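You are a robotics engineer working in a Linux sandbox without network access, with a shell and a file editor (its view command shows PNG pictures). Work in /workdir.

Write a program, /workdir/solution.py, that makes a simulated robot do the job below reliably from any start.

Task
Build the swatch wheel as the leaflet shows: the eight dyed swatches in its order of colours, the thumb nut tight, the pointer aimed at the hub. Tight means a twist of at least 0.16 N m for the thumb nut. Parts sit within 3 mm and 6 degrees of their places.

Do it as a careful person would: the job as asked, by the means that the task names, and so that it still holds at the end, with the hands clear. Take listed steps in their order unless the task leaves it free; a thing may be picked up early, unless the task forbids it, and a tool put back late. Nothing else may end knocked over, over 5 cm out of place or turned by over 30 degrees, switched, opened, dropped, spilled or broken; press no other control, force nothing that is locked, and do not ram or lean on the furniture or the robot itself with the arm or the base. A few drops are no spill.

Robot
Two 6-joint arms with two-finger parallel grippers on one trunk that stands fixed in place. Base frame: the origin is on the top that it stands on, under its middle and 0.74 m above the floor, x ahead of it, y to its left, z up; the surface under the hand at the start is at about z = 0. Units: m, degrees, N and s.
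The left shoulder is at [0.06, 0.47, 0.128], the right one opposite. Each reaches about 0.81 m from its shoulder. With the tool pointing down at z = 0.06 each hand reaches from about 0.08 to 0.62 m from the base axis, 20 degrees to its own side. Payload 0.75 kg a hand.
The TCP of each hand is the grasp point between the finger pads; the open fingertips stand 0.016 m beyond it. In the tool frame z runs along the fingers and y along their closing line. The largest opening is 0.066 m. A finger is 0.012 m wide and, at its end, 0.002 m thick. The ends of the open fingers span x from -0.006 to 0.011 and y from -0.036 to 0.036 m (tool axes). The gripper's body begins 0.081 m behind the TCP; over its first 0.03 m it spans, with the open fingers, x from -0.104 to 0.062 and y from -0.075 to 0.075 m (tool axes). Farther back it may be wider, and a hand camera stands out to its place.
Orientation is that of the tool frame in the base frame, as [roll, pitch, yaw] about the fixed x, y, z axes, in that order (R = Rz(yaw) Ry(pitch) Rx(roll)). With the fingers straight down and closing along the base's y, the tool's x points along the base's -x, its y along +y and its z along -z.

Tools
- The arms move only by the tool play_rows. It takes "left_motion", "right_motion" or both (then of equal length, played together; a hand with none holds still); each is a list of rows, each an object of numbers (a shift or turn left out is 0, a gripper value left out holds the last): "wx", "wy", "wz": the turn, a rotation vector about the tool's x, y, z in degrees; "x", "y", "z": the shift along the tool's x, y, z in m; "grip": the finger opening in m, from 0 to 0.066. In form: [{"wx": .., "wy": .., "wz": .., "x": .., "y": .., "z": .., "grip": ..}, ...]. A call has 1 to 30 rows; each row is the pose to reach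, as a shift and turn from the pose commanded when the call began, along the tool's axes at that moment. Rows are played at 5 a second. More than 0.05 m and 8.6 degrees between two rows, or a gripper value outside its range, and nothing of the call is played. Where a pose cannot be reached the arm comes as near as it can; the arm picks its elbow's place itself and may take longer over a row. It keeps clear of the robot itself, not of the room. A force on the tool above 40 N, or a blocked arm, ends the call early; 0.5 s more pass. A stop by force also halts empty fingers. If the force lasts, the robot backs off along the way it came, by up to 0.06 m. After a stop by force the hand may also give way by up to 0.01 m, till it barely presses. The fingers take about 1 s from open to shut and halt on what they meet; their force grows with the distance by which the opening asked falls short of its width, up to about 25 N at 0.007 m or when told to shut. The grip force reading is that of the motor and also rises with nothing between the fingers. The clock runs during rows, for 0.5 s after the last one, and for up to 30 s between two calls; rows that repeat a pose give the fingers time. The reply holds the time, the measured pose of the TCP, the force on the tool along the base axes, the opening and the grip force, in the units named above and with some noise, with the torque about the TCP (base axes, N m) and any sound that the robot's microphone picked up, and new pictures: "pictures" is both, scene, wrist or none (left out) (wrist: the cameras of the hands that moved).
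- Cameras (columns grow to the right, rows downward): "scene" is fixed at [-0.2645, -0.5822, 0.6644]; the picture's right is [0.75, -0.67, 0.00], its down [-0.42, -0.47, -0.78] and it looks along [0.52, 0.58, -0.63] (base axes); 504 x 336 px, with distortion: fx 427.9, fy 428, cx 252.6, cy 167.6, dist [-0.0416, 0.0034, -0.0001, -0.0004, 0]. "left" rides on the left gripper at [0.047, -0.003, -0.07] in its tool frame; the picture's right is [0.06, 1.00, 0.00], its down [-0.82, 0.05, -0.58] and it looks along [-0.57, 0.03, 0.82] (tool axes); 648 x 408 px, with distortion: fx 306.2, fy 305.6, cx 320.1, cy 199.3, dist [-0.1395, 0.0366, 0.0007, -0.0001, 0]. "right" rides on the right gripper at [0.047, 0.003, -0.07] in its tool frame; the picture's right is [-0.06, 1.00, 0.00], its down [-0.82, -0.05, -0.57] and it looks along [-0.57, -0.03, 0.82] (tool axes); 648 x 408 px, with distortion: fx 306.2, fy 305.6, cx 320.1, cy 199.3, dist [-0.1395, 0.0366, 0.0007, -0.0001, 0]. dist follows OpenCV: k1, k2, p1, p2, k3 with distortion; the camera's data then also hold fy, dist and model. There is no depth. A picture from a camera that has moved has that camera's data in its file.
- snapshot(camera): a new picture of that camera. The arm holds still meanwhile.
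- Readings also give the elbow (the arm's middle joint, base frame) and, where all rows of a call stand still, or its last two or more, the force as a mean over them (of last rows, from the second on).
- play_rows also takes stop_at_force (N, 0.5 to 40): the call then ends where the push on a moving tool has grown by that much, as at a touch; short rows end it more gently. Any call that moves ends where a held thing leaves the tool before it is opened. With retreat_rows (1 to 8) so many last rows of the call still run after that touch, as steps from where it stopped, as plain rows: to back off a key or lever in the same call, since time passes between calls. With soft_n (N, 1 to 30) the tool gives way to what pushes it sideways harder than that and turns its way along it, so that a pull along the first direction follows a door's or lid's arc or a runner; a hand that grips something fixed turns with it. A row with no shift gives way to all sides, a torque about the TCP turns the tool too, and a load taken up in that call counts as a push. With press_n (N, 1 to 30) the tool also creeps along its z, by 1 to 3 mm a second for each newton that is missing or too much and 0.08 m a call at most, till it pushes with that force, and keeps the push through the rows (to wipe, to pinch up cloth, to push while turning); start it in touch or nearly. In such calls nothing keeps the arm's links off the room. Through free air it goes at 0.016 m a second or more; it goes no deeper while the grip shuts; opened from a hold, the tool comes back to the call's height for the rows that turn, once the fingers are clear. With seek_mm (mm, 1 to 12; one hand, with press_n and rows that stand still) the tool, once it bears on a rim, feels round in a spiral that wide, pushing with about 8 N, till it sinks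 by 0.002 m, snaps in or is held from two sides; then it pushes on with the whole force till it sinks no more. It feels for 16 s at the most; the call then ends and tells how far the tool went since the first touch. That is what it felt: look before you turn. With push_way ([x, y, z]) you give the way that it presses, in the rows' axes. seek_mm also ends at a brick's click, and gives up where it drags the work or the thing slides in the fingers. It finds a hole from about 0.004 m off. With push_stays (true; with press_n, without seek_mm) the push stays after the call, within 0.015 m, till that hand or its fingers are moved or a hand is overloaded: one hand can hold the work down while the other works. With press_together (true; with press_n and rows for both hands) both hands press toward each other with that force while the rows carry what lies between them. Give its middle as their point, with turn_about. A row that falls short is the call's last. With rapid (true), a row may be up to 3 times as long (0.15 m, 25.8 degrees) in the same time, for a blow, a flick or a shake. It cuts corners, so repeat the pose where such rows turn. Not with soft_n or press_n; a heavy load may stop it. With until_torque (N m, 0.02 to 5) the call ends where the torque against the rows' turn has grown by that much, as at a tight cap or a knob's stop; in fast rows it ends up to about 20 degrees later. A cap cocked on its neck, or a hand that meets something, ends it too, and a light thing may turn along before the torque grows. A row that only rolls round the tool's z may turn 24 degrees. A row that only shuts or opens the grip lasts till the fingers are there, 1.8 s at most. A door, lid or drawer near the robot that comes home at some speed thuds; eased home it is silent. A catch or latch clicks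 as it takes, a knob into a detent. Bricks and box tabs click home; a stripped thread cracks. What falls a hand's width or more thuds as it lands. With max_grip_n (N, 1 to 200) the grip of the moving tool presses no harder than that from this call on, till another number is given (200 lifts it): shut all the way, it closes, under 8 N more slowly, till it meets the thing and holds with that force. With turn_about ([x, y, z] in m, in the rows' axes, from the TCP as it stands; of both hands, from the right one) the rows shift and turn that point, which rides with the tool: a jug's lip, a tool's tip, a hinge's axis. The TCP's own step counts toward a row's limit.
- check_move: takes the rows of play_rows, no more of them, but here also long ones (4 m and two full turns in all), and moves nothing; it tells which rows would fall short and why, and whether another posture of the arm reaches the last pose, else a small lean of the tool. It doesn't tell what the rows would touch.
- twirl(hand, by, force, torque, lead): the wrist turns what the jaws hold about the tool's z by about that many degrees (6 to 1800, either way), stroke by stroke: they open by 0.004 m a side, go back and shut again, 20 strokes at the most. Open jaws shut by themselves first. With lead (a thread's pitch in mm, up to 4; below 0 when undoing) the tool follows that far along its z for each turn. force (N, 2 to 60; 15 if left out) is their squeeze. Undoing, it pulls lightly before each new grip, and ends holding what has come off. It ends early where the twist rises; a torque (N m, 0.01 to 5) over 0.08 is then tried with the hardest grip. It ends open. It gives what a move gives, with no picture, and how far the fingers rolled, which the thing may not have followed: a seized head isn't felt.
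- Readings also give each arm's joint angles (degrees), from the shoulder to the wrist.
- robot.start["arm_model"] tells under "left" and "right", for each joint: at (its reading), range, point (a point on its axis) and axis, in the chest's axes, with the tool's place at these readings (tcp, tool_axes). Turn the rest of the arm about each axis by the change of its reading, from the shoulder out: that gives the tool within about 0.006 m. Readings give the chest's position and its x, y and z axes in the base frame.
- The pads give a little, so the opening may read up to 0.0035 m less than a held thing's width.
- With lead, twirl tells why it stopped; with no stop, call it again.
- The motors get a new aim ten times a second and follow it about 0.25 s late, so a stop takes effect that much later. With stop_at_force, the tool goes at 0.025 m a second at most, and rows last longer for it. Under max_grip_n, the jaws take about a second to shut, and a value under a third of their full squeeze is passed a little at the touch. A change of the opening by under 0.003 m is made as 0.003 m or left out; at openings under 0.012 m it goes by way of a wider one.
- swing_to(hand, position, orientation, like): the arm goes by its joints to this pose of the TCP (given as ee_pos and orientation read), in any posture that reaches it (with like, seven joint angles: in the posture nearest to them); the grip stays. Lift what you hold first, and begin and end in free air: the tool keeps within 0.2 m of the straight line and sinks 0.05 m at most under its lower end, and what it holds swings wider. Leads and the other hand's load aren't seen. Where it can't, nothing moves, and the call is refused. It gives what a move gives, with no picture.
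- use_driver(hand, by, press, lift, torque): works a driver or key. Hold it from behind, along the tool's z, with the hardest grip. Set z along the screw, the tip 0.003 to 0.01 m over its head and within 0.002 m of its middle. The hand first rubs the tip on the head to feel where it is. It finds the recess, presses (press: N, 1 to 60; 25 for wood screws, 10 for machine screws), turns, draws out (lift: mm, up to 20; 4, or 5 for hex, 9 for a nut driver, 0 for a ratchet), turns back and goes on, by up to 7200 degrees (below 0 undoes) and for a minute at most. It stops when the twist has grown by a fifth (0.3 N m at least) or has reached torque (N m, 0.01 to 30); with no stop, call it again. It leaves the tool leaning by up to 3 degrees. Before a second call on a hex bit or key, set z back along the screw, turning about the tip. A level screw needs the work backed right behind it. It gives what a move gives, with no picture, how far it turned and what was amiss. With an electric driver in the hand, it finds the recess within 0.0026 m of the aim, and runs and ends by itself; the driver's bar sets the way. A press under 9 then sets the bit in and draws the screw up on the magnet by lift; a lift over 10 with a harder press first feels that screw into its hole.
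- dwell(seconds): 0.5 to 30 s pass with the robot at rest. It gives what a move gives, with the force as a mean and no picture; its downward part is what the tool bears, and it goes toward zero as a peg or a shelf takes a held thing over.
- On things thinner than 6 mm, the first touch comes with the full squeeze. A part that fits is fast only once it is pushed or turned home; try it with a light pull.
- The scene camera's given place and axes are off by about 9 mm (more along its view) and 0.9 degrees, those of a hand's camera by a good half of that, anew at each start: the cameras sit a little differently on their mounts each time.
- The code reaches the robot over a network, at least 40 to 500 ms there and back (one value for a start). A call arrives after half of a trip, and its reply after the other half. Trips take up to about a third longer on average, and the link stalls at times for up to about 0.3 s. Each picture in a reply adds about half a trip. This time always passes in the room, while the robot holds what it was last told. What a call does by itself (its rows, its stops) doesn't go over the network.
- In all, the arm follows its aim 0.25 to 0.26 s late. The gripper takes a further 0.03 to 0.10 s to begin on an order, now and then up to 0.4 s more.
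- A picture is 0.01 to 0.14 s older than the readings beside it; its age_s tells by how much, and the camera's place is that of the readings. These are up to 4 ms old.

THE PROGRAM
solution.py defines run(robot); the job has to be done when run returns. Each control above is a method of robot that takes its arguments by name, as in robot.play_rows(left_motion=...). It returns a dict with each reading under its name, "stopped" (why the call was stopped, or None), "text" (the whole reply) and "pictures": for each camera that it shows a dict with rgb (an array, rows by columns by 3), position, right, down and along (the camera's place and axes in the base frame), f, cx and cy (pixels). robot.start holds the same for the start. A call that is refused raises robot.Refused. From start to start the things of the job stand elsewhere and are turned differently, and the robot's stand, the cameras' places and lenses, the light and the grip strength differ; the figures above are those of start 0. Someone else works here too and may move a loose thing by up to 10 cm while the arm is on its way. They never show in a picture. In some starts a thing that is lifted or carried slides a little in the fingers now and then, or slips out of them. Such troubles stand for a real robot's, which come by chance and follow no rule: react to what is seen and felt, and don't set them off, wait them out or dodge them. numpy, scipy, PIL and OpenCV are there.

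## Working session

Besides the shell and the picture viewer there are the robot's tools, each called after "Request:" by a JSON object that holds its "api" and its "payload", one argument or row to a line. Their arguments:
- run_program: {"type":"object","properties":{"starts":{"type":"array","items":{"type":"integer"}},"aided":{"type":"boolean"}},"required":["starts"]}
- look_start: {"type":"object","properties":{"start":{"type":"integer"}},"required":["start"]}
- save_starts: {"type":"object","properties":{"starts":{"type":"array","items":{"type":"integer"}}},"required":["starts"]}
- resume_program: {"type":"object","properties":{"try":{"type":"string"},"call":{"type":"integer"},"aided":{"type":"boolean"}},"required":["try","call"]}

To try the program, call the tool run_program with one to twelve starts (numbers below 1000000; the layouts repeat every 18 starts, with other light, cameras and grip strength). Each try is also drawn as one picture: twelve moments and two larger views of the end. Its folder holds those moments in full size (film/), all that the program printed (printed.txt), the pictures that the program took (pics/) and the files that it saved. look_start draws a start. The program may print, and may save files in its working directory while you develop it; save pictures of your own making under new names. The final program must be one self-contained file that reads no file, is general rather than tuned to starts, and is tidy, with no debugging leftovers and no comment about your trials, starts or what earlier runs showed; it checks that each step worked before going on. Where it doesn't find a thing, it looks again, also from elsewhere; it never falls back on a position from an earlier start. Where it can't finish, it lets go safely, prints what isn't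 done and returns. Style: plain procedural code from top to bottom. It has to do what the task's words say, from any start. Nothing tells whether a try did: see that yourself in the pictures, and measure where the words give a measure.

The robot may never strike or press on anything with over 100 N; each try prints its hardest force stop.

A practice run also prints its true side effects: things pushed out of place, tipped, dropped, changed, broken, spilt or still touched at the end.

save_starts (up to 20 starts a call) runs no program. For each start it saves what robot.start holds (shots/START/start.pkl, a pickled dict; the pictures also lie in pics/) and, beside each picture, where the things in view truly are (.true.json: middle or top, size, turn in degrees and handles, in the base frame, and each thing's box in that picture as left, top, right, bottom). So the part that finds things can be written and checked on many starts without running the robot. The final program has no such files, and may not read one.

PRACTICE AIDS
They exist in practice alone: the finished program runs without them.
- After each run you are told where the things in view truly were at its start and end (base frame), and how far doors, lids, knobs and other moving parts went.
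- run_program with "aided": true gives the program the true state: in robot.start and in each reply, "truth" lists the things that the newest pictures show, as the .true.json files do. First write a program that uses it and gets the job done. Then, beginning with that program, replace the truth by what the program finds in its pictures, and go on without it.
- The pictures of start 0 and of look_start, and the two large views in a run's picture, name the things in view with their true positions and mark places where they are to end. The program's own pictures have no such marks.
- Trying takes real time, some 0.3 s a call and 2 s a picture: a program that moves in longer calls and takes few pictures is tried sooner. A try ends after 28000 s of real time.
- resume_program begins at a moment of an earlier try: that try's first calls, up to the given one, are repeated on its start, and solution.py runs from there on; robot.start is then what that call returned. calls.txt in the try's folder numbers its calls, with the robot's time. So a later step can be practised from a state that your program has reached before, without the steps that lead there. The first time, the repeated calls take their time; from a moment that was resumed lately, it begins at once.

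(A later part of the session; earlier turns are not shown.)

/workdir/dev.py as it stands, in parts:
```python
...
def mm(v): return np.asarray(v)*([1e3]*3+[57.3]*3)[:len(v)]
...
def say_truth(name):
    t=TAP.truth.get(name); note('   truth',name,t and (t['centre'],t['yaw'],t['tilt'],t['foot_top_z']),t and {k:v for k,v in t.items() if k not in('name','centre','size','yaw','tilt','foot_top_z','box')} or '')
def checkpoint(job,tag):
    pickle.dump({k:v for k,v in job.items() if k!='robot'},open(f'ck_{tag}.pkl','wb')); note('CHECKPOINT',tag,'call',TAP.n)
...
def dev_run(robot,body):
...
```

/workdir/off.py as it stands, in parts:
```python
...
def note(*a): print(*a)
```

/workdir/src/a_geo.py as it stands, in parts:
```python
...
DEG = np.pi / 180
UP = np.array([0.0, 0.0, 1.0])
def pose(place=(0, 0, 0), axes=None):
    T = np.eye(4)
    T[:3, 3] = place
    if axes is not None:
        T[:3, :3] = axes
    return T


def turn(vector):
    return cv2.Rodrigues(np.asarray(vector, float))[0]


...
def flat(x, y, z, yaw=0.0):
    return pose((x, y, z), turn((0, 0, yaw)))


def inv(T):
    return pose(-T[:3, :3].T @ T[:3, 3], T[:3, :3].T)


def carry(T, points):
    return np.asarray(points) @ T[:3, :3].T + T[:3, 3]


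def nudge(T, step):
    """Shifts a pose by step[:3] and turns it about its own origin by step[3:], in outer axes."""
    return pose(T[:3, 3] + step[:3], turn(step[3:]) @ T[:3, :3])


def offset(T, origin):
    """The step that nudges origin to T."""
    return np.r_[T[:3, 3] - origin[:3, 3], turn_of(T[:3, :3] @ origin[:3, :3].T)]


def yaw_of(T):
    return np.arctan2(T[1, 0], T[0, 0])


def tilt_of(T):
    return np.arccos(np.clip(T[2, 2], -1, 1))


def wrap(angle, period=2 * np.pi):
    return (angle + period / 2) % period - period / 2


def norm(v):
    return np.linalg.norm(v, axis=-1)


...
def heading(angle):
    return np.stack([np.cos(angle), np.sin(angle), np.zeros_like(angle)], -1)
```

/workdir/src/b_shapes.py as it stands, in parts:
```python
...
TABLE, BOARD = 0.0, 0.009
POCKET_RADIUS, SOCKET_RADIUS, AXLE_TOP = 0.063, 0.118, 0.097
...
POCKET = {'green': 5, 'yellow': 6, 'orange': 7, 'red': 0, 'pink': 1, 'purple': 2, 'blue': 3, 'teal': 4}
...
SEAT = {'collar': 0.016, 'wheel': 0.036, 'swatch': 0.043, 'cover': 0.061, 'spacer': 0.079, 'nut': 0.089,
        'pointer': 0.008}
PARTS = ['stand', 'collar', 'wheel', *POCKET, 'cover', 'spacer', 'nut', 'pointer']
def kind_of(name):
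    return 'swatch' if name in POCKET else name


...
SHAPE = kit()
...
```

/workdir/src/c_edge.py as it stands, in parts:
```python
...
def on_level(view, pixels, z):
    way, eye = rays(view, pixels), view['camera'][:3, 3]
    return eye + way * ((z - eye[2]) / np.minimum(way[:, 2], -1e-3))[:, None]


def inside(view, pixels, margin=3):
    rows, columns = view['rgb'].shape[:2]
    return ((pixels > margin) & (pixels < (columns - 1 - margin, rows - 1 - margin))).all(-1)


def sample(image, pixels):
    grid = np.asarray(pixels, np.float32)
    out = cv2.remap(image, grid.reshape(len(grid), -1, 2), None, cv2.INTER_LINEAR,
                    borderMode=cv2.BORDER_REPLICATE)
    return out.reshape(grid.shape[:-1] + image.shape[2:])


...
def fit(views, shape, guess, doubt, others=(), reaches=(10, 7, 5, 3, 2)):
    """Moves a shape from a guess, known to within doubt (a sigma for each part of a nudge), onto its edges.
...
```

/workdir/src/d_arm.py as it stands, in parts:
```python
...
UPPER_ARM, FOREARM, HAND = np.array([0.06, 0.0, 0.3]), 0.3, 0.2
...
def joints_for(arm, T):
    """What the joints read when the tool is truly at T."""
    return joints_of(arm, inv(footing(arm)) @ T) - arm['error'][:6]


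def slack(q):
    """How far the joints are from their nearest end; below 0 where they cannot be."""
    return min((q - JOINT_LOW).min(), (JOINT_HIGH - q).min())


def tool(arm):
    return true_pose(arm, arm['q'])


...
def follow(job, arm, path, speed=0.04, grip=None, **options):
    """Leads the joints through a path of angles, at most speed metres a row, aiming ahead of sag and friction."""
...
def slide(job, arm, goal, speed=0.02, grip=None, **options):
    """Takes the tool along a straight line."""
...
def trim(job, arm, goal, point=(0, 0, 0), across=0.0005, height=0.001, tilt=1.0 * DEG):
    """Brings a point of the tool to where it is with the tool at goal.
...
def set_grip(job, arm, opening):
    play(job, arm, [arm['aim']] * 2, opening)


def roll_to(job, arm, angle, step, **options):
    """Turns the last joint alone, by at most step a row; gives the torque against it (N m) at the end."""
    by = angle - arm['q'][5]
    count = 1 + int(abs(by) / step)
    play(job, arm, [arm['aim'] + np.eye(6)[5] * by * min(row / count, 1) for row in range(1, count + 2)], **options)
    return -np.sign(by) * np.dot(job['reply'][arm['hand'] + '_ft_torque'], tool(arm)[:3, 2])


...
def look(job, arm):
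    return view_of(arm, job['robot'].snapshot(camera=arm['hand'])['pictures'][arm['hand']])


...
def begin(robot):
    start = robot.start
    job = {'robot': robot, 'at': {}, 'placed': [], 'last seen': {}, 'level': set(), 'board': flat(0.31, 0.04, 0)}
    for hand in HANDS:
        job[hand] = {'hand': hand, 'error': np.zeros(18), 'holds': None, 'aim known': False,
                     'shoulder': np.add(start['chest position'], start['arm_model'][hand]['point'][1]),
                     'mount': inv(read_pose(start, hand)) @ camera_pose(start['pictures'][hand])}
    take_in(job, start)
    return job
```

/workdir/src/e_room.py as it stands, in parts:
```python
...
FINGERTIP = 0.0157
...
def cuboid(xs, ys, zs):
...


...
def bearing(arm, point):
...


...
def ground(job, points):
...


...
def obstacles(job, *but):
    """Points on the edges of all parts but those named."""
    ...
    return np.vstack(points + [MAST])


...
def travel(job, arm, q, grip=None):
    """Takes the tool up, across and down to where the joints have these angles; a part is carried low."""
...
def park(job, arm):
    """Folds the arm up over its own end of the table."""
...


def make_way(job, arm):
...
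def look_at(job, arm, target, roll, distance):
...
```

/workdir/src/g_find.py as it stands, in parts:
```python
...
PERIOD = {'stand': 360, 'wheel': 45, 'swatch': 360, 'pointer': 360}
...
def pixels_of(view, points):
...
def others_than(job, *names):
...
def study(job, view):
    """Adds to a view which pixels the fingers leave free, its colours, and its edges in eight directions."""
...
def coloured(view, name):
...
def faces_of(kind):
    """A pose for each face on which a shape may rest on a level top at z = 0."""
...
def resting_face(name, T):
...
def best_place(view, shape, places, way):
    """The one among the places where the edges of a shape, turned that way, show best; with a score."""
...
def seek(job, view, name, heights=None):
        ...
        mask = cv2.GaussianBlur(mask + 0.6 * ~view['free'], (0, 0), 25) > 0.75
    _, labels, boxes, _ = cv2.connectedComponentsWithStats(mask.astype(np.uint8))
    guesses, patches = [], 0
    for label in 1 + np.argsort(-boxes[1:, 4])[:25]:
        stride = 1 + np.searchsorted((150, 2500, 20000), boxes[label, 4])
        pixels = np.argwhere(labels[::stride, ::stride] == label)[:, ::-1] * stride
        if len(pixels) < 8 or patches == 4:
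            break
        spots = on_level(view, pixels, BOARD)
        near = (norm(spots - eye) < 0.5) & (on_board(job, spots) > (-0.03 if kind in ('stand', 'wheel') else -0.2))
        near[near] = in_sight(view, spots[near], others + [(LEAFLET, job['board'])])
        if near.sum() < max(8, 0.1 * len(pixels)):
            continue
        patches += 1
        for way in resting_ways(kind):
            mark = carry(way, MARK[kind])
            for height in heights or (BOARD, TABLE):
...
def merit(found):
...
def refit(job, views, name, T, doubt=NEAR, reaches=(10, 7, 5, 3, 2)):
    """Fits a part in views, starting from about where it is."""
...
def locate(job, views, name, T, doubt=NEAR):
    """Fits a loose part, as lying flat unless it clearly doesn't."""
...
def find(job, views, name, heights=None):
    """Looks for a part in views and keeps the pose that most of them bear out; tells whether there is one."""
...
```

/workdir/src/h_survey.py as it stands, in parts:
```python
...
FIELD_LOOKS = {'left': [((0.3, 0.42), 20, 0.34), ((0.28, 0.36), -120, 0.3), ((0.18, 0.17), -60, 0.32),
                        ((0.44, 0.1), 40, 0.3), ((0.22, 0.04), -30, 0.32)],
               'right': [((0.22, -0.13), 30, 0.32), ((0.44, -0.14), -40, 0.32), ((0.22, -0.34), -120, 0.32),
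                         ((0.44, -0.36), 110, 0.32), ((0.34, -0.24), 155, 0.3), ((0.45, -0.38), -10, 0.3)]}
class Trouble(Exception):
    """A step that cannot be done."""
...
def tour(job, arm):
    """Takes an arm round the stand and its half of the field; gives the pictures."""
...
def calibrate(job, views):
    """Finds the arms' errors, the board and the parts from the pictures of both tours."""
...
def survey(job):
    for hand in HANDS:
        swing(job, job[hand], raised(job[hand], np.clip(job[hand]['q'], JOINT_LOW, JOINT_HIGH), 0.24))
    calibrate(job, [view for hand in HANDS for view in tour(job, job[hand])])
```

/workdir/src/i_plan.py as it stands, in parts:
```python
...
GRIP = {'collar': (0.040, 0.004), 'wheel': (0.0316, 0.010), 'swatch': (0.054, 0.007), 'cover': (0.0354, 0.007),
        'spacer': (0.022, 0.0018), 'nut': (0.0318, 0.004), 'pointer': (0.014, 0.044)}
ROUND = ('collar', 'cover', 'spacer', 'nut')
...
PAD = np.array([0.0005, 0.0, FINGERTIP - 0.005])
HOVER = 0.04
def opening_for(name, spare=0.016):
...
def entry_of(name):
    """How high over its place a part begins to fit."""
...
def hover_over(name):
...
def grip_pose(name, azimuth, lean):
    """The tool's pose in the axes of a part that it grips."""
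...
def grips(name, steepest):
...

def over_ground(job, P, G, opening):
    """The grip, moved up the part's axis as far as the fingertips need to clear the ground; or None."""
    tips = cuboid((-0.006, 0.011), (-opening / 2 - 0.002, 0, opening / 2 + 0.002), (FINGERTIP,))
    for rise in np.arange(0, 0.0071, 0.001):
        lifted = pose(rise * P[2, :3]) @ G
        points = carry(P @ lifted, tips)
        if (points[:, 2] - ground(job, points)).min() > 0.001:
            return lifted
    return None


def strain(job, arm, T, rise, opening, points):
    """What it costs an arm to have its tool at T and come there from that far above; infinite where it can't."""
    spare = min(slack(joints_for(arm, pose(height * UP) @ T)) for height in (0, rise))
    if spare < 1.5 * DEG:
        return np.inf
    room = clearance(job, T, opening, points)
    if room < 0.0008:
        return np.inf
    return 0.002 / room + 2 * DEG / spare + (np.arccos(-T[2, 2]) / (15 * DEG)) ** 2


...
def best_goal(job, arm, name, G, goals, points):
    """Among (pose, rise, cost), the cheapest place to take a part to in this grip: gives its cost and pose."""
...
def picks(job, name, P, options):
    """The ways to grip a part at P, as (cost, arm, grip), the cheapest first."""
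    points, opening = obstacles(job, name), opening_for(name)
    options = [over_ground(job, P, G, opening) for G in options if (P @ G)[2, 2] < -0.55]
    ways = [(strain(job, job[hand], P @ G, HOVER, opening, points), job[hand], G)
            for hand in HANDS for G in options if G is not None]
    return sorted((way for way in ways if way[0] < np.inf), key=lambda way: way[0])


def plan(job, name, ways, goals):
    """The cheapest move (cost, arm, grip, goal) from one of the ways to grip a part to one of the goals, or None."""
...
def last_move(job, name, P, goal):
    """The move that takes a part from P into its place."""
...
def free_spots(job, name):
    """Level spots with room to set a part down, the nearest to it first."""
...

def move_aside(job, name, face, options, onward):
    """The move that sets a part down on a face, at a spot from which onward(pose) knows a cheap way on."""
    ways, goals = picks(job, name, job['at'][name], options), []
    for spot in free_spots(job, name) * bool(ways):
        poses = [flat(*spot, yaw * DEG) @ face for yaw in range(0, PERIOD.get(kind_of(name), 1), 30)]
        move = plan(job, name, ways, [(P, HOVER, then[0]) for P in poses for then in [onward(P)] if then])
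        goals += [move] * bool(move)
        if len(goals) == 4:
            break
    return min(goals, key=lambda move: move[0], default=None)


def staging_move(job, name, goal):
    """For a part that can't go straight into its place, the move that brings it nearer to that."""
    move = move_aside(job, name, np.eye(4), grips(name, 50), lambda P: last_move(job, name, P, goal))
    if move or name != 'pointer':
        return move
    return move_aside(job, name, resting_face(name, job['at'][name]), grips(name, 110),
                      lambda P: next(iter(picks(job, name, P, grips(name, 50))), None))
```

View /workdir/tmp/pv.png

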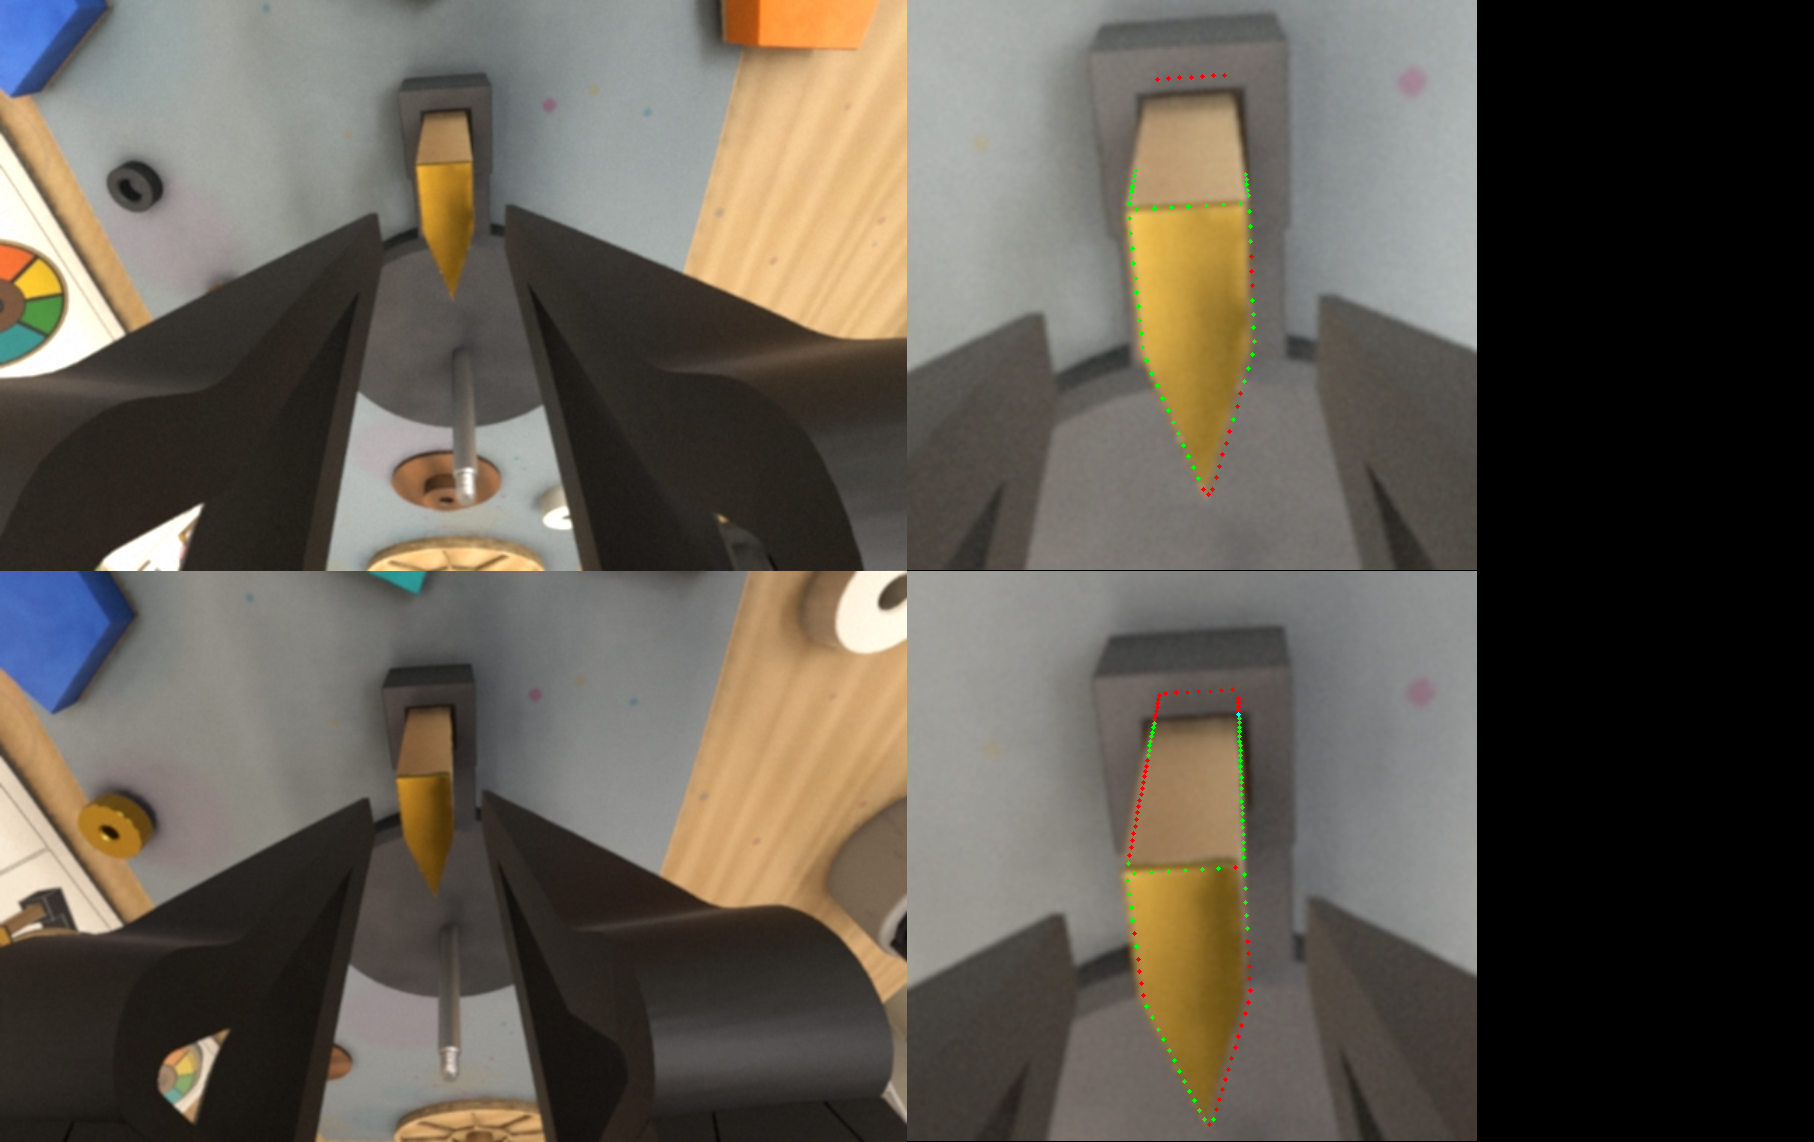

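```bash
cd /workdir; mkdir -p old; cp -r src old/src_019; rm src/j_hand.py src/k_job.py
cat > src/j_track.py <<'EOF'
# ---------------------------------------------------------------- keeping track of the parts

# A part between the pads can only slide along them and swivel about their closing line.
IN_HAND = np.array([0.002, 0.0004, 0.002, 0.5 * DEG, 2 * DEG, 0.7 * DEG])
SLIPS = [(x, z, swivel) for swivel in (0, 12, -12, 25, -25) for x, z in ((0, 0), (0, 0.004), (0.003, 0), (-0.003, 0), (0, 0.008))]
ON_AXLE = np.array([0.003, 0.003, 0.0004, 0.4 * DEG, 0.4 * DEG, 8 * DEG])
WIDE = (14, 10, 7, 5, 3, 2)


def good(found, count=20):
    return found['share'] > 0.5 and found['count'] > count


def seat(job, name):
    """Where a part belongs."""
    if name in POCKET:
        pocket = flat(0, 0, 0, POCKET[name] * np.pi / 4) @ flat(POCKET_RADIUS, 0, SEAT['swatch'] - SEAT['wheel'])
        return job['at']['wheel'] @ pocket
    T = job['at']['stand'] @ flat(SOCKET_RADIUS * (name == 'pointer'), 0, SEAT[name])
    return flat(*T[:3, 3], job['wheel yaw'] if name == 'wheel' else yaw_of(T))


def base_of(job):
    return 'wheel' if 'wheel' in job['placed'] else 'stand'


def riders(job):
    """The stand, or the wheel once that is on it, and the parts that turn with it."""
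    base = base_of(job)
    return [base] + [name for name in job['placed'] if PARTS.index(base) < PARTS.index(name) and name != 'pointer']


def loose_parts(job):
    return [name for name in PARTS[1:] if name in job['at'] and name not in job['placed']]


def move_base(job, T):
    """Notes a new pose of the stand, or of the wheel on it, and takes along what is built so far."""
    step = T @ inv(job['at'][base_of(job)])
    job['at'].update({name: step @ job['at'][name] for name in riders(job)})
    if base_of(job) == 'wheel':
        job['at']['stand'], job['wheel yaw'] = flat(*T[:2, 3], BOARD, yaw_of(job['at']['stand'])), yaw_of(T)
        job['at']['collar'] = seat(job, 'collar')


def built(job):
    """The base and its riders as one shape."""
    edges, solids = [], []
    for number, name in enumerate(riders(job)):
        shape, T = SHAPE[kind_of(name)], inv(job['at'][base_of(job)]) @ job['at'][name]
        rows = shape['edges'].copy()
        rows[:, :12] = (rows[:, :12].reshape(-1, 3) @ T[:3, :3].T).reshape(-1, 12)
        rows[:, :3] += T[:3, 3]
        rows[:, 12:14] += 1000 * number * (rows[:, 12:14] >= 0)
        edges.append(rows)
        solids += [planes @ inv(T) for planes in shape['solids']]
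    return {'edges': np.vstack(edges), 'solids': solids}


def fit_turned(view, shape, guess, others, spins):
    """Fits a level shape that may have turned about the axle by about one of these angles (degrees)."""
    best = None
    for spin in spins:
        found = fit([view], shape, guess @ flat(0, 0, 0, spin * DEG), ON_AXLE, others, WIDE)
        if best is None or merit(found) > merit(best) + 0.04:
            best = found
        if best['share'] > 0.72 and best['count'] > 20:
            break
    return best


def see_base(job, view, T=None):
    """Measures where the stand, or the wheel on it, is; tells whether the view agrees with where it was thought to be."""
    T = job['at'][base_of(job)] if T is None else T
    guess = flat(*T[:2, 3], BOARD + SEAT.get(base_of(job), 0), yaw_of(T))
    found = fit_turned(view, built(job), guess, others_than(job, *riders(job)), (0, 8, -8, 15, -15, 22))
    note('  base', found['share'], found['count'], mm(offset(found['pose'], T)))  #dev
    if good(found, 50):
        move_base(job, found['pose'])
    return good(found) or found['count'] <= 50


def see_socket(job, view):
    """Measures how the stand is turned under the wheel; tells whether its socket is seen."""
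    spins = sorted(range(-24, 25, 4), key=abs)
    found = fit_turned(view, SHAPE['stand'], job['at']['stand'], others_than(job, 'stand'), spins)
    note('  socket', found['share'], found['count'], mm(offset(found['pose'], job['at']['stand'])))  #dev
    if good(found):
        job['at']['stand'] = found['pose']
    return good(found)


def find_base(job, view):
    """Seeks the stand, or the wheel on it, by its edges round where it was; tells whether it is found."""
    study(job, view)
    T, shape = job['at'][base_of(job)], built(job)
    for span, step, spins in ((0.13, 0.003, range(0, 360, 45)), (0.004, 0.002, range(0, 360, 2))):
        places = T[:3, 3] + cuboid(*[np.arange(-span, span + 1e-6, step)] * 2, (0,))
        guesses = [best_place(view, shape, places, flat(0, 0, 0, yaw_of(T) + spin * DEG)) for spin in spins]
        T = max(guesses, key=lambda guess: guess[0])[1]
    return see_base(job, view, T)


def match_colours(job, view):
    """Notes which of its eight like turns the wheel has, by the colours of the swatches in it."""
    study(job, view)
    T, face = job['at']['wheel'], cuboid((-0.005, 0.005, 0.015), (-0.012, 0, 0.012), (0.017,))
    scores = np.zeros(8)
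    for name in set(POCKET) & set(job['placed']):
        mask = coloured(view, name).astype(np.uint8)
        for k in range(8):
            pixels = pixels_of(view, carry(T @ flat(0, 0, 0, k * np.pi / 4) @ inv(T) @ job['at'][name], face))
            scores[k] += (sample(mask, pixels[:, None])[:, 0] * inside(view, pixels)).mean()
    note('  colours', scores)  #dev
    if scores.max() > 2 * scores[0] + 0.6:
        move_base(job, T @ flat(0, 0, 0, scores.argmax() * np.pi / 4))


def forget(job, name):
    note('  FORGET', name)  #dev
    job['last seen'][name] = job['at'].pop(name)[:3, 3]


def see_loose(job, view, name):
    """Measures where a loose part is, or seeks it in the view; tells whether it is about where it was thought to be."""
    before = job['at'][name]
    found = locate(job, [view], name, before)
    note('  loose', name, found['share'], found['count'], mm(offset(found['pose'], before)))  #dev
    if not good(found):
        forget(job, name)
        return False
    job['at'][name] = found['pose']
    return norm(offset(found['pose'], before)[:3]) < 0.005 and tilt_of(inv(before) @ found['pose']) < 5 * DEG


def see_held(job, arm, view):
    """Measures how the part lies in the fingers; tells whether it is seen there."""
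    name, held = arm['holds']
    back = inv(view['tool'])
    near = dict(view, camera=back @ view['camera'], blinds=[(shape, back @ T, grow) for shape, T, grow in view['blinds']])
    best, score = None, 0
    for x, z, swivel in SLIPS:
        guess = pose(PAD + (x, 0, z), turn((0, swivel * DEG, 0))) @ pose(-PAD) @ held
        found = fit([near], SHAPE[kind_of(name)], guess, IN_HAND, (), (8, 6, 4, 3, 2))
        slip = offset(found['pose'], held)
        rating = merit(found) - 10 * norm(slip[:3]) - 0.5 * norm(slip[3:])
        if good(found) and rating > score:
            best, score = found, rating
        if score > 0.7:
            break
    if best is None:
        note('  NOT SEEN IN HAND', name, arm['gap'] * 1e3)  #dev
        return False
    note('  held', name, score, best['share'], best['count'], mm(offset(best['pose'], held)), 'gap', arm['gap'] * 1e3)  #dev
    arm['holds'], job['at'][name] = (name, best['pose']), view['tool'] @ best['pose']
    return True


def seated(job, view, name):
    """Whether a part is seen in its place, or the nut on its thread; if it is seen elsewhere, that is noted."""
    goal = seat(job, name)
    if name == 'wheel':
        goal = goal @ flat(0, 0, 0, -wrap(yaw_of(goal) - yaw_of(job['at'][name]), np.pi / 4))
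    free = max((refit(job, [view], name, guess) for guess in (job['at'][name], goal)), key=merit)
    if not good(free):
        note('  NOT SEEN seated', name, free['share'], free['count'])  #dev
        return False
    guess = flat(*free['pose'][:2, 3], goal[2, 3], yaw_of(free['pose']))
    resting = refit(job, [view], name, guess, ON_AXLE / 2, (6, 4, 3, 2))
    T = job['at'][name] = (resting if resting['share'] > free['share'] - 0.15 else free)['pose']
    error = offset(T, goal)
    note('  seated?', name, free['share'], resting['share'], free['count'], mm(offset(free['pose'], goal)), mm(error))  #dev
    turned = name not in ROUND and name != 'wheel' and abs(error[5]) > 4 * DEG
    return not turned and norm(error[:2]) < 0.0025 and abs(error[2]) < 0.002 and tilt_of(T) < 4 * DEG


def nearer_arm(job, point):
    return min((job[hand] for hand in HANDS), key=lambda arm: norm(arm['shoulder'] - point))


def looks_at(job, point, distance, rolls=(0, 110, -110)):
    """Yields views of a point from several sides."""
    for roll in rolls:
        view = look_at(job, nearer_arm(job, point), point, roll * DEG, distance)
        if view is not None:
            yield view


def search(job, name):
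    """Looks for a part round where it was last seen, then all over the field; tells whether it is found."""
    last = job['last seen'].pop(name, job['board'][:3, 3]) * (1, 1, 0) + 0.02 * UP
    field = sorted((np.r_[spot, 0.02] for hand in HANDS for spot, _, _ in FIELD_LOOKS[hand]), key=lambda spot: norm(spot - last))
    views = []
    for spot, rolls in [(last, (0, 110, -110))] + [(spot, (roll,)) for roll in (60, -90) for spot in field]:
        on_build = norm((spot - job['at']['stand'][:3, 3])[:2]) < 0.2
        for view in looks_at(job, spot, 0.27, rolls):
            views = [view] + views[:2]
            for heights in [None] + [(BOARD + height,) for height in (0.016, 0.045, 0.062, 0.08, 0.093)] * on_build:
                if find(job, views, name, heights):
                    note('found', name, heights, mm(job['at'][name][:3, 3]), tilt_of(job['at'][name]) / DEG)  #dev
                    say_truth(name)  #dev
                    return True
    return False


def miss_parts(job, view):
    """Forgets the loose parts that a view should show and doesn't."""
    for name in loose_parts(job):
        found = refit(job, [view], name, job['at'][name])
        if found['count'] > 25 and found['share'] < 0.35:
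            note('  missing', name, found['share'], found['count'])  #dev
            forget(job, name)


def take_stock(job):
    """Looks at the build and the parts round it from above."""
    for view in looks_at(job, job['at'][base_of(job)][:3, 3], 0.3):
        if see_base(job, view) or find_base(job, view):
            if base_of(job) == 'wheel':
                match_colours(job, view)
            miss_parts(job, view)
            return
    raise Trouble(f'the {base_of(job)} is not in sight')


def review(job, names, point, distance):
    """Gives those of the parts that none of the looks at a point shows in their places."""
    for view in looks_at(job, point, distance):
        see_base(job, view)
        names = [name for name in names if not seated(dict(job, at=dict(job['at'])), view, name)]
        if not names:
            break
    return names


EOF
cat > src/k_hand.py <<'EOF'
# ---------------------------------------------------------------- picking and putting

TIGHT, PITCH, STROKE = 0.16, 0.00125, 156 * DEG


def lower(job, arm, goal, speed=0.004):
    """Takes the tool down to a goal; tells whether it got there or was held up."""
    played = slide(job, arm, goal, speed)
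    note('    lower', mm(offset(tool(arm), goal)), np.array(job['reply'][arm['hand'] + '_force']))  #dev
    return played and tool(arm)[2, 3] < goal[2, 3] + 0.003


def ease_down(job, arm, goal):
    """Lowers the held part; where it is held up, leads it round in small circles till it finds its way."""
    lower(job, arm, goal)
    for radius in (0.002, 0.003, 0.004):
        if 0.003 < tool(arm)[2, 3] - goal[2, 3] < 0.01 and still_holds(job, arm):
            circling = [pose(radius * heading(angle)) @ goal for angle in np.arange(0, 400, 30) * DEG]
            follow(job, arm, [joints_for(arm, T) for T in circling + [goal]])
            note('    circle', radius * 1e3, mm(offset(tool(arm), goal)))  #dev
    return still_holds(job, arm) and tool(arm)[2, 3] <= goal[2, 3] + 0.003


def rise(job, arm, height):
    slide(job, arm, pose(height * UP) @ tool(arm), 0.012)


def close_in(job, arm, goal):
    """Brings the open fingers down round a part; tells whether they got there."""
    above = pose(0.016 * UP) @ goal
    if slide(job, arm, above, 0.01) and tool(arm)[2, 3] < above[2, 3] + 0.006:
        trim(job, arm, above, PAD, 0.0012, 0.003, 1.5 * DEG)
        if lower(job, arm, pose(0.0005 * UP) @ goal) or tool(arm)[2, 3] < goal[2, 3] + 0.005:
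            trim(job, arm, goal, PAD, 0.0009, 0.0008, 1.5 * DEG)
            return True
    note('  HELD UP closing in', mm(offset(tool(arm), goal)))  #dev
    slide(job, arm, pose(HOVER * UP) @ goal, 0.012)
    return False


def grips_well(arm, name):
    return abs(arm['gap'] + 0.001 - GRIP[kind_of(name)][0]) < 0.003


def still_holds(job, arm):
    """Whether the part is between the fingers yet; if not, they open, lest they have shut on something else."""
    if arm['holds'] and arm['gap'] < 0.7 * GRIP[kind_of(arm['holds'][0])][0]:
        name, arm['holds'] = arm['holds'][0], None
        note('  LOST', name, arm['gap'] * 1e3)  #dev
        forget(job, name)
        set_grip(job, arm, opening_for(name, 0.006))
    return bool(arm['holds'])


def lift_for(job, name):
    """How far a part has to rise to be free; one on the axle has to clear its end."""
    T = job['at'][name]
    on_axle = norm((T - job['at']['stand'])[:2, 3]) < 0.008
    return max(HOVER, on_axle * (BOARD + AXLE_TOP + 0.012 - T[2, 3]))


def pick(job, arm, name, G):
    """Takes a part up; tells whether it is in the hand."""
    note('pick', name, arm['hand'], joints_for(arm, job['at'][name] @ G) / DEG)  #dev
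    make_way(job, arm)
    height = lift_for(job, name)
    if not travel(job, arm, joints_for(arm, pose(height * UP) @ job['at'][name] @ G), opening_for(name)):
        return False
    if not see_loose(job, look(job, arm), name):
        return False
    job['tried'].append(job['at'][name] @ G)
    if not close_in(job, arm, job['at'][name] @ G):
        return False
    set_grip(job, arm, 0)
    if not grips_well(arm, name):
        note('  WRONG GAP', arm['gap'] * 1e3)  #dev
        set_grip(job, arm, opening_for(name))
        rise(job, arm, height)
        return False
    arm['holds'] = (name, nudge(inv(G), offset(inv(tool(arm)) @ job['at'][name], inv(G)) * (1, 0, 1, 0, 1, 0)))
    rise(job, arm, height)
    return still_holds(job, arm) and see_held(job, arm, look(job, arm))


def let_go(job, arm, height):
    name = arm['holds'][0]
    set_grip(job, arm, opening_for(name, 0.006 if name in POCKET else 0.012))
    arm['holds'] = None
    rise(job, arm, height)


def bring_over(job, arm, goal, height):
    """Carries the held part to a height over a goal; gives the goal's spin that suits the arm best, or None."""
    name, held = arm['holds']
    cost, P = best_goal(job, arm, name, inv(held), [(goal, height, 0)], obstacles(job, name))
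    note('put', name, cost, joints_for(arm, P @ inv(held)) / DEG)  #dev
    arrived = cost < np.inf and travel(job, arm, joints_for(arm, pose(height * UP) @ P @ inv(held)))
    return inv(goal) @ P if still_holds(job, arm) and arrived else None


def set_down(job, arm, goal):
    """Sets the held part down at a free spot; tells whether it is seen there."""
    name = arm['holds'][0]
    spin = bring_over(job, arm, goal, HOVER)
    if spin is None:
        return False
    see_held(job, arm, look(job, arm))
    held = arm['holds'][1]
    goal = goal @ spin @ inv(held)
    if lower(job, arm, pose(0.006 * UP) @ goal, 0.008):
        trim(job, arm, pose(0.005 * UP) @ goal, held[:3, 3], 0.003, 0.0015)
    lower(job, arm, pose(-0.001 * UP) @ goal, 0.003)
    if not still_holds(job, arm):
        return False
    let_go(job, arm, HOVER)
    see_loose(job, look(job, arm), name)
    say_truth(name)  #dev
    return name in job['at']


def put_away(job, arm):
    """Empties a hand at the nearest free spot that it reaches in this grip."""
    name, held = arm['holds']
    note('PUT AWAY', name)  #dev
    points, spots = obstacles(job, name), free_spots(job, name)
    for face in faces_of(kind_of(name)):
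        for spot in spots:
            goals = [(P, HOVER, 0) for P in layings(name, spot, face)]
            cost, P = best_goal(job, arm, name, inv(held), goals, points)
            if cost < np.inf and tips_clear(job, P @ inv(held), arm['gap']):
                set_down(job, arm, P)
                if not still_holds(job, arm):
                    return
    raise Trouble(f'there is no room to put the {name} down')


def line_up(job, arm):
    """Brings the held part to just over where it begins to fit; gives the tool's pose at its seat, or None."""
    name = arm['holds'][0]
    spin = bring_over(job, arm, seat(job, name), hover_over(name))
    if spin is None:
        return None
    view = look(job, arm)
    if not (see_held(job, arm, view) and see_base(job, view) and (name != 'pointer' or see_socket(job, view))):
        return None
    held = arm['holds'][1]
    goal = seat(job, name) @ spin @ inv(held)
    if slack(joints_for(arm, goal)) < -3 * DEG:
        return None
    if name in POCKET:
        trim(job, arm, pose(0.024 * UP) @ goal, held[:3, 3], 0.0012, 0.004)
    lower(job, arm, pose((entry_of(name) + 0.005) * UP) @ goal)
    if job['at'][name][2, 3] > seat(job, name)[2, 3] + entry_of(name):
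        trim(job, arm, pose((entry_of(name) + 0.004) * UP) @ goal, held[:3, 3], height=0.0015)
    return goal


def insert(job, arm):
    """Puts the held part in its place, or starts the nut on its thread; tells whether it is seen there."""
    name = arm['holds'][0]
    entry = entry_of(name)
    stages = [height for height in (entry - 0.007, entry - 0.022) if height > 0.005] + [0.0012]
    for attempt in range(3):
        goal = line_up(job, arm)
        if goal is None or not still_holds(job, arm):
            return False
        if all(ease_down(job, arm, pose(height * UP) @ goal) for height in ([entry - 0.003] if name == 'nut' else stages)):
            if name == 'nut':
                roll_to(job, arm, min(arm['q'][5] + 140 * DEG, STROKE), 8 * DEG)
            let_go(job, arm, max(entry + 0.005, HOVER))
            view = look(job, arm)
            see_base(job, view)
            return seated(job, view, name)
        slide(job, arm, pose(hover_over(name) * UP) @ goal, 0.008)
        if not still_holds(job, arm):
            return False
    return False


def reach_for(job, name, roll, opening):
    """Brings the open fingers of the nearer arm straight down round a part on the axle; gives that arm, or None."""
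    arm = nearer_arm(job, job['at'][name][:3, 3])
    G = grip_pose(name, bearing(arm, job['at'][name][:3, 3]) + np.pi - roll, 0)
    make_way(job, arm)
    travel(job, arm, joints_for(arm, flat(*job['at'][name][:3, 3] + 0.05 * UP) @ G), opening)
    if see_base(job, look(job, arm)) and close_in(job, arm, flat(*job['at']['stand'][:2, 3], job['at'][name][2, 3]) @ G):
        return arm
    return None


def stroke(job, arm, idle):
    """Turns the gripped nut as far as the wrist goes; tells whether it has become tight.

    Fingers that slip round the nut would push the stand away, so it goes by small steps once the twist rises.
    """
    twists, gap = np.zeros(1), arm['gap']
    while arm['q'][5] < STROKE and arm['gap'] > gap - 0.0015 and (twists > 0.1).sum() < 9:
        if twists[-1] < 0.1:
            roll_to(job, arm, STROKE, 8 * DEG, until_torque=0.08)
        twists = np.r_[twists, roll_to(job, arm, arm['q'][5] + 4 * DEG, 4 * DEG) - idle]
        note('    twist', arm['q'][5] / DEG, twists[-1], idle, arm['gap'] * 1e3)  #dev
        # The readings are noisy: the fewer of them, the farther they have to lie over the mark.
        if any((twists > TIGHT + margin).sum() >= count for margin, count in ((0.15, 1), (0.08, 2), (0.03, 5))):
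            return True
    return False


def screw_down(job):
    """Screws the started nut down, stroke by stroke; tells whether it is tight in its place."""
    opening, idle, tight = opening_for('nut', 0.01), [], False
    arm = reach_for(job, 'nut', 0, opening)
    if arm is None:
        return False
    for count in range(12):
        idle.append(roll_to(job, arm, -STROKE, 22 * DEG))
        if not see_base(job, look(job, arm)):
            break
        job['at']['nut'] = flat(*job['at']['stand'][:2, 3], max(job['at']['nut'][2, 3], seat(job, 'nut')[2, 3]))
        trim(job, arm, job['at']['nut'] @ grip_pose('nut', yaw_of(tool(arm)), 0), PAD, 0.0007, 0.0012)
        set_grip(job, arm, 0)
        gripped = grips_well(arm, 'nut')
        tight = gripped and stroke(job, arm, np.median(idle))
        job['at']['nut'][2, 3] -= PITCH * (arm['q'][5] + STROKE) / (2 * np.pi)
        set_grip(job, arm, opening)
        if tight or not gripped:
            break
    rise(job, arm, HOVER)
    view = look(job, arm)
    see_base(job, view)
    return tight and (seated(job, view, 'nut') or not review(job, ['nut'], seat(job, 'nut')[:3, 3], 0.18))


def turn_wheel(job, yaw):
    """Turns the wheel by its hub."""
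    opening = opening_for('wheel', 0.012)
    for attempt in range(5):
        by = wrap(yaw - job['wheel yaw'])
        if abs(by) < 2.5 * DEG:
            return
        note('turn wheel', by / DEG)  #dev
        arm = reach_for(job, 'wheel', by / 2, opening)
        if arm is None:
            take_stock(job)
            continue
        set_grip(job, arm, GRIP['wheel'][0] - 0.003)
        before = tool(arm)
        follow(job, arm, [arm['q'] - np.eye(6)[5] * wrap(yaw - job['wheel yaw'])])
        move_base(job, job['at']['wheel'] @ flat(0, 0, 0, yaw_of(tool(arm)) - yaw_of(before)))
        set_grip(job, arm, opening)
        rise(job, arm, 0.06)
        view = look(job, arm)
        see_base(job, view)
        match_colours(job, view)
    raise Trouble('the wheel does not turn')


EOF
cat > src/l_job.py <<'EOF'
# ---------------------------------------------------------------- the job

def handy_yaw(job, name):
    """The wheel's yaw at which the pockets of this swatch and the next two face the right arm."""
    return bearing(job['right'], job['at']['stand'][:3, 3]) + np.pi - (POCKET[name] + 1) * np.pi / 4


def foresee(job, name):
    """The job as it will stand when this part's turn comes, with the wheel turned handy for a swatch."""
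    later = dict(job, at=dict(job['at']), placed=list(job['placed']))
    for earlier in PARTS[1:PARTS.index(name)]:
        if earlier not in later['placed']:
            later['at'][earlier] = seat(later, earlier)
            later['placed'].append(earlier)
    if name in POCKET:
        move_base(later, flat(*later['at']['wheel'][:3, 3], handy_yaw(job, name)))
    return later


def offer_pocket(job, name):
    """Turns the wheel if a swatch is hard to put in as it stands."""
    now, then = (last_move(each, name, job['at'][name], seat(each, name)) for each in (job, foresee(job, name)))
    if then and (not now or now[0] > then[0] + 1):
        turn_wheel(job, handy_yaw(job, name))


def set_aside(job, name):
    """Takes a part to a free spot from which it can go on; tells whether it lies there."""
    later = foresee(job, name)
    move = staging_move(job, name, later, seat(later, name))
    note('set aside', name, move and mm(move[3][:3, 3]))  #dev
    return bool(move) and pick(job, move[1], name, move[2]) and set_down(job, move[1], move[3])


def under_wheel(job, name):
    """Whether the wheel would come down on a loose part, or keep the hands from it."""
    T, later = job['at'][name], foresee(job, name)
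    corners = carry(inv(job['at']['stand']) @ T, SHAPE[kind_of(name)]['rough'])
    spare = norm(corners[:, :2]).min() - SHAPE['wheel']['radius']
    return spare < 0.008 or spare < 0.06 and not picks(later, name, T, grips(name, 50))


def in_the_way(job, name):
    """The loose parts that have to go before this one can be mounted, the nearest first."""
    if name == 'wheel':
        return [other for other in loose_parts(job) if other != name and under_wheel(job, other)]
    if picks(job, name, job['at'][name], grips(name, 110 if name == 'pointer' else 50)):
        return []
    gaps = {other: norm((job['at'][other] - job['at'][name])[:2, 3]) for other in loose_parts(job) if other != name}
    return [other for other in sorted(gaps, key=gaps.get) if gaps[other] < 0.15]


def advance(job, name):
    """Takes a part into its place, by way of free spots where one grip won't do; tells whether it sits there."""
    for step in range(6):
        others = in_the_way(job, name)
        if others:
            others.sort(key=lambda other: not picks(job, other, job['at'][other], grips(other, 50)))
            if not set_aside(job, others[0]):
                return False
            continue
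        if name in POCKET:
            offer_pocket(job, name)
        move = last_move(job, name, job['at'][name], seat(job, name))
        if move:
            return pick(job, move[1], name, move[2]) and insert(job, move[1])
        if not set_aside(job, name):
            return False
    return False


def near_seat(job, name):
    return name in job['at'] and norm((job['at'][name] - seat(job, name))[:2, 3]) < 0.007


def lies_home(job, name):
    """Whether a part that was not seen to go home is there after all."""
    home = near_seat(job, name) and not review(job, [name], seat(job, name)[:3, 3], 0.18)
    if home:
        job['at'][name] = flat(*seat(job, name)[:3, 3], yaw_of(job['at'][name]))
    return home


def mount(job, name):
    """Brings a part into its place; after a try that fails it empties the hands and looks round anew."""
    job['tried'] = []
    for attempt in range(8):
        for other in list(job['last seen']):
            search(job, other)
        if name not in job['at'] and not search(job, name):
            raise Trouble(f'the {name} is nowhere to be seen')
        if name == 'nut':
            if not near_seat(job, name):
                advance(job, name)
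            done = near_seat(job, name) and not any(job[hand]['holds'] for hand in HANDS) and screw_down(job)
        else:
            done = lies_home(job, name) or advance(job, name)
        if done:
            job['placed'].append(name)
            if name == 'wheel':
                T = job['at'][name]
                move_base(job, flat(*T[:3, 3], job['wheel yaw'] + wrap(yaw_of(T) - job['wheel yaw'], np.pi / 4)))
            say_truth(name)  #dev
            checkpoint(job, name)  #dev
            return
        note('FAILED TRY', name)  #dev
        empty_hands(job)
        if not job['last seen']:
            take_stock(job)
            for view in looks_at(job, job['at'][name][:3, 3], 0.25, (0,)) if name in job['at'] else ():
                miss_parts(job, view)
    raise Trouble(f'the {name} would not go into its place')


def empty_hands(job):
    for hand in HANDS:
        if still_holds(job, job[hand]):
            put_away(job, job[hand])


def check_and_mend(job, names):
    """Looks at the build, and mounts anew those of the parts that are not in their places."""
    for name in review(job, names, job['at']['wheel'][:3, 3] + 0.02 * UP, 0.24):
        note('MEND', name)  #dev
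        job['placed'].remove(name)
        forget(job, name)
        mount(job, name)


def build(job):
    """Follows the leaflet."""
    job['wheel yaw'] = handy_yaw(job, 'green')
    for name in PARTS[1:]:
        if name in job['placed']:  #dev
            continue  #dev
        if name == 'wheel':
            take_stock(job)
        if name == 'cover':
            turn_wheel(job, yaw_of(job['at']['stand']))
            check_and_mend(job, list(POCKET))
        mount(job, name)
    check_and_mend(job, ['pointer'])


def run(robot):
    job = begin(robot)
    try:
        survey(job)
        checkpoint(job, 'survey')  #dev
        build(job)
        print('The swatch wheel is built.')
    except (Trouble, robot.Refused) as trouble:
        print(f'Stopped: {trouble}. Not done:', ', '.join(name for name in PARTS[1:] if name not in job['placed']))
        note('STOPPED', trouble)  #dev
    try:
        empty_hands(job)
        for hand in HANDS:
            park(job, job[hand])
    except (Trouble, robot.Refused) as trouble:
        print(f'The hands are not clear: {trouble}.')
EOF
python3 - <<'EOF'
import re
p='/workdir/src/i_plan.py'; s=open(p).read()
s=s.replace('''def over_ground(job, P, G, opening):
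    """The grip, moved up the part's axis as far as the fingertips need to clear the ground; or None."""
    tips = cuboid((-0.006, 0.011), (-opening / 2 - 0.002, 0, opening / 2 + 0.002), (FINGERTIP,))
    for rise in np.arange(0, 0.0071, 0.001):
        lifted = pose(rise * P[2, :3]) @ G
        points = carry(P @ lifted, tips)
        if (points[:, 2] - ground(job, points)).min() > 0.001:
            return lifted
    return None
''','''def tips_clear(job, T, opening):
    """Whether the fingertips stay over the ground with the tool at T."""
    tips = carry(T, cuboid((-0.006, 0.011), (-opening / 2 - 0.002, 0, opening / 2 + 0.002), (FINGERTIP,)))
    return (tips[:, 2] - ground(job, tips)).min() > 0.001


def over_ground(job, P, G, opening, least):
    """The grip, raised as far as the fingertips need to clear the ground; or None."""
    lifted = (pose(rise * P[2, :3]) @ G for rise in np.arange(least, 0.0071, 0.001))
    return next((G for G in lifted if tips_clear(job, P @ G, opening)), None)
''')
s=s.replace('''    return 0.002 / room + 2 * DEG / spare + (np.arccos(-T[2, 2]) / (15 * DEG)) ** 2
''','''    return 0.002 / room + 2 * DEG / spare + (np.arccos(-T[2, 2]) / (15 * DEG)) ** 2 + 0.03 * abs(joints_for(arm, T)[5])
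''')
s=s.replace('''    """The ways to grip a part at P, as (cost, arm, grip), the cheapest first."""
    points, opening = obstacles(job, name), opening_for(name)
    options = [over_ground(job, P, G, opening) for G in options if (P @ G)[2, 2] < -0.55]
    ways = [(strain(job, job[hand], P @ G, HOVER, opening, points), job[hand], G)
            for hand in HANDS for G in options if G is not None]
    return sorted((way for way in ways if way[0] < np.inf), key=lambda way: way[0])
''','''    """The ways to grip a part at P, as (cost, arm, grip), the cheapest first; one that has been tried costs more."""
    points, opening, ways = obstacles(job, name), opening_for(name), []
    for least in (0, 0.004):
        for G in (over_ground(job, P, G, opening, least) for G in options if (P @ G)[2, 2] < -0.55):
            if G is not None:
                tried = sum(norm(offset(P @ G, T) / np.repeat((0.01, 8 * DEG), 3)) < 1 for T in job['tried'])
                ways += [(tried + strain(job, job[hand], P @ G, HOVER, opening, points), job[hand], G) for hand in HANDS]
        ways = [way for way in ways if way[0] < np.inf]
        if ways:
            break
    return sorted(ways, key=lambda way: way[0])
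''')
s=s.replace('''def move_aside(job''','''def layings(name, spot, face):
    return [flat(*spot, yaw * DEG) @ face for yaw in range(0, PERIOD.get(kind_of(name), 1), 30)]


def move_aside(job''')
s=s.replace('''        poses = [flat(*spot, yaw * DEG) @ face for yaw in range(0, PERIOD.get(kind_of(name), 1), 30)]
        move = plan(job, name, ways, [(P, HOVER, then[0]) for P in poses for then in [onward(P)] if then])
''','''        move = plan(job, name, ways, [(P, HOVER, then[0]) for P in layings(name, spot, face) for then in [onward(P)] if then])
''')
s=s.replace('''def staging_move(job, name, goal):
    """For a part that can't go straight into its place, the move that brings it nearer to that."""
    move = move_aside(job, name, np.eye(4), grips(name, 50), lambda P: last_move(job, name, P, goal))
    if move or name != 'pointer':
        return move
    return move_aside(job, name, resting_face(name, job['at'][name]), grips(name, 110),
                      lambda P: next(iter(picks(job, name, P, grips(name, 50))), None))
''','''def staging_move(job, name, later, goal):
    """The move to a free spot from which a part can reach its goal later, or at least be gripped better."""
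    move = move_aside(job, name, np.eye(4), grips(name, 50), lambda P: last_move(later, name, P, goal))
    return move or move_aside(job, name, resting_face(name, job['at'][name]), grips(name, 110 if name == 'pointer' else 50),
                              lambda P: next(iter(picks(later, name, P, grips(name, 50))), None))
''')
open(p,'w').write(s)
p='/workdir/src/d_arm.py'; s=open(p).read()
s=s.replace("'last seen': {}, 'level'","'last seen': {}, 'tried': [], 'level'")
open(p,'w').write(s)
p='/workdir/src/g_find.py'; s=open(p).read()
s=s.replace("spots = on_level(view, pixels, BOARD)","spots = on_level(view, pixels, max(heights) + 0.005 if heights else BOARD)")
open(p,'w').write(s)
p='/workdir/src/h_survey.py'; s=open(p).read()
s=s.replace('''    calibrate(job, [view for hand in HANDS for view in tour(job, job[hand])])
''','''    calibrate(job, [view for hand in HANDS for view in tour(job, job[hand])])
    job['last seen'] = {name: job['board'][:3, 3] for name in PARTS if name not in job['at']}
''')
open(p,'w').write(s)
EOF
cat > xfull.py <<'EOF'
_run=run
def run(robot): dev_run(robot,_run)
EOF
./build.sh xfull.py; cat t13.py; cat t6.py
```

```text
exec(open('off.py').read())
J=pickle.load(open('tmp/jobs.pkl','rb'))
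def desc(job,name,r):
    if not r: return 'None'
    c,arm,G,P=r; T=job['at'][name]@G
    return f"{arm['hand'][0]} c{c:.1f} lean{np.arccos(-T[2,2])/DEG:.0f}/{np.arccos(-(P@G)[2,2])/DEG:.0f}"
for s in map(int,sys.argv[1:]):
    job=J[s]; o=[]
    for name in PARTS[1:]:
        t=time.time()
        if name in POCKET:
            handy=bearing(job['right'],job['at']['stand'][:3,3])+np.pi-np.pi/4-POCKET[name]*np.pi/4
            r0=last_move(job,name,job['at'][name],seat(job,name)); keep=job['at']['wheel']
            job['at']['wheel']=flat(*keep[:3,3],handy); r1=last_move(job,name,job['at'][name],seat(job,name))
            if r1 and (not r0 or r0[0]>r1[0]+1): o.append('TURN')
            else: job['at']['wheel']=keep
        goal=seat(job,name); r=last_move(job,name,job['at'][name],goal); k=''
        for steps in(1,2):
            if r: break
            a=staging_move(job,name,goal)
            if a: k+=f'[aside {desc(job,name,a)} to {a[3][:3,3]}]'; job['at'][name]=a[3]; r=last_move(job,name,job['at'][name],goal)
        if k or not r or r[0]>3: o.append(f'{name}{k} {desc(job,name,r)}'+(f' ({time.time()-t:.0f}s)' if time.time()-t>2 else ''))
        job['at'][name]=goal
        if name=='wheel': job['at'][name]=flat(*goal[:3,3],bearing(job['right'],goal[:3,3])+np.pi-np.pi/4-5*np.pi/4)
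    print(s,'; '.join(o),flush=True)
exec(open('off.py').read())
for run,s in SURV[int(sys.argv[1])::2]:
    job,V,T=replay(run,s); t=time.time(); ok=[]
    for h in HANDS:
        W=[v for v in V if v['hand']==h]; job[h]['finger views']=W[1:3]; find_mount(job[h],W[:3])
        for v in W: aim_view(job[h],v)
        for v in [W[0]]+W[3:3+len(STAND_LOOKS[h])]: ok.append(int(sight_stand(job,v)))
    t1=time.time(); calibrate(job,[v for v in V if v['gap']>.06]); print(s,ok,f'{t1-t:.0f}s {time.time()-t1:.0f}s',compare(job,T),flush=True)
```

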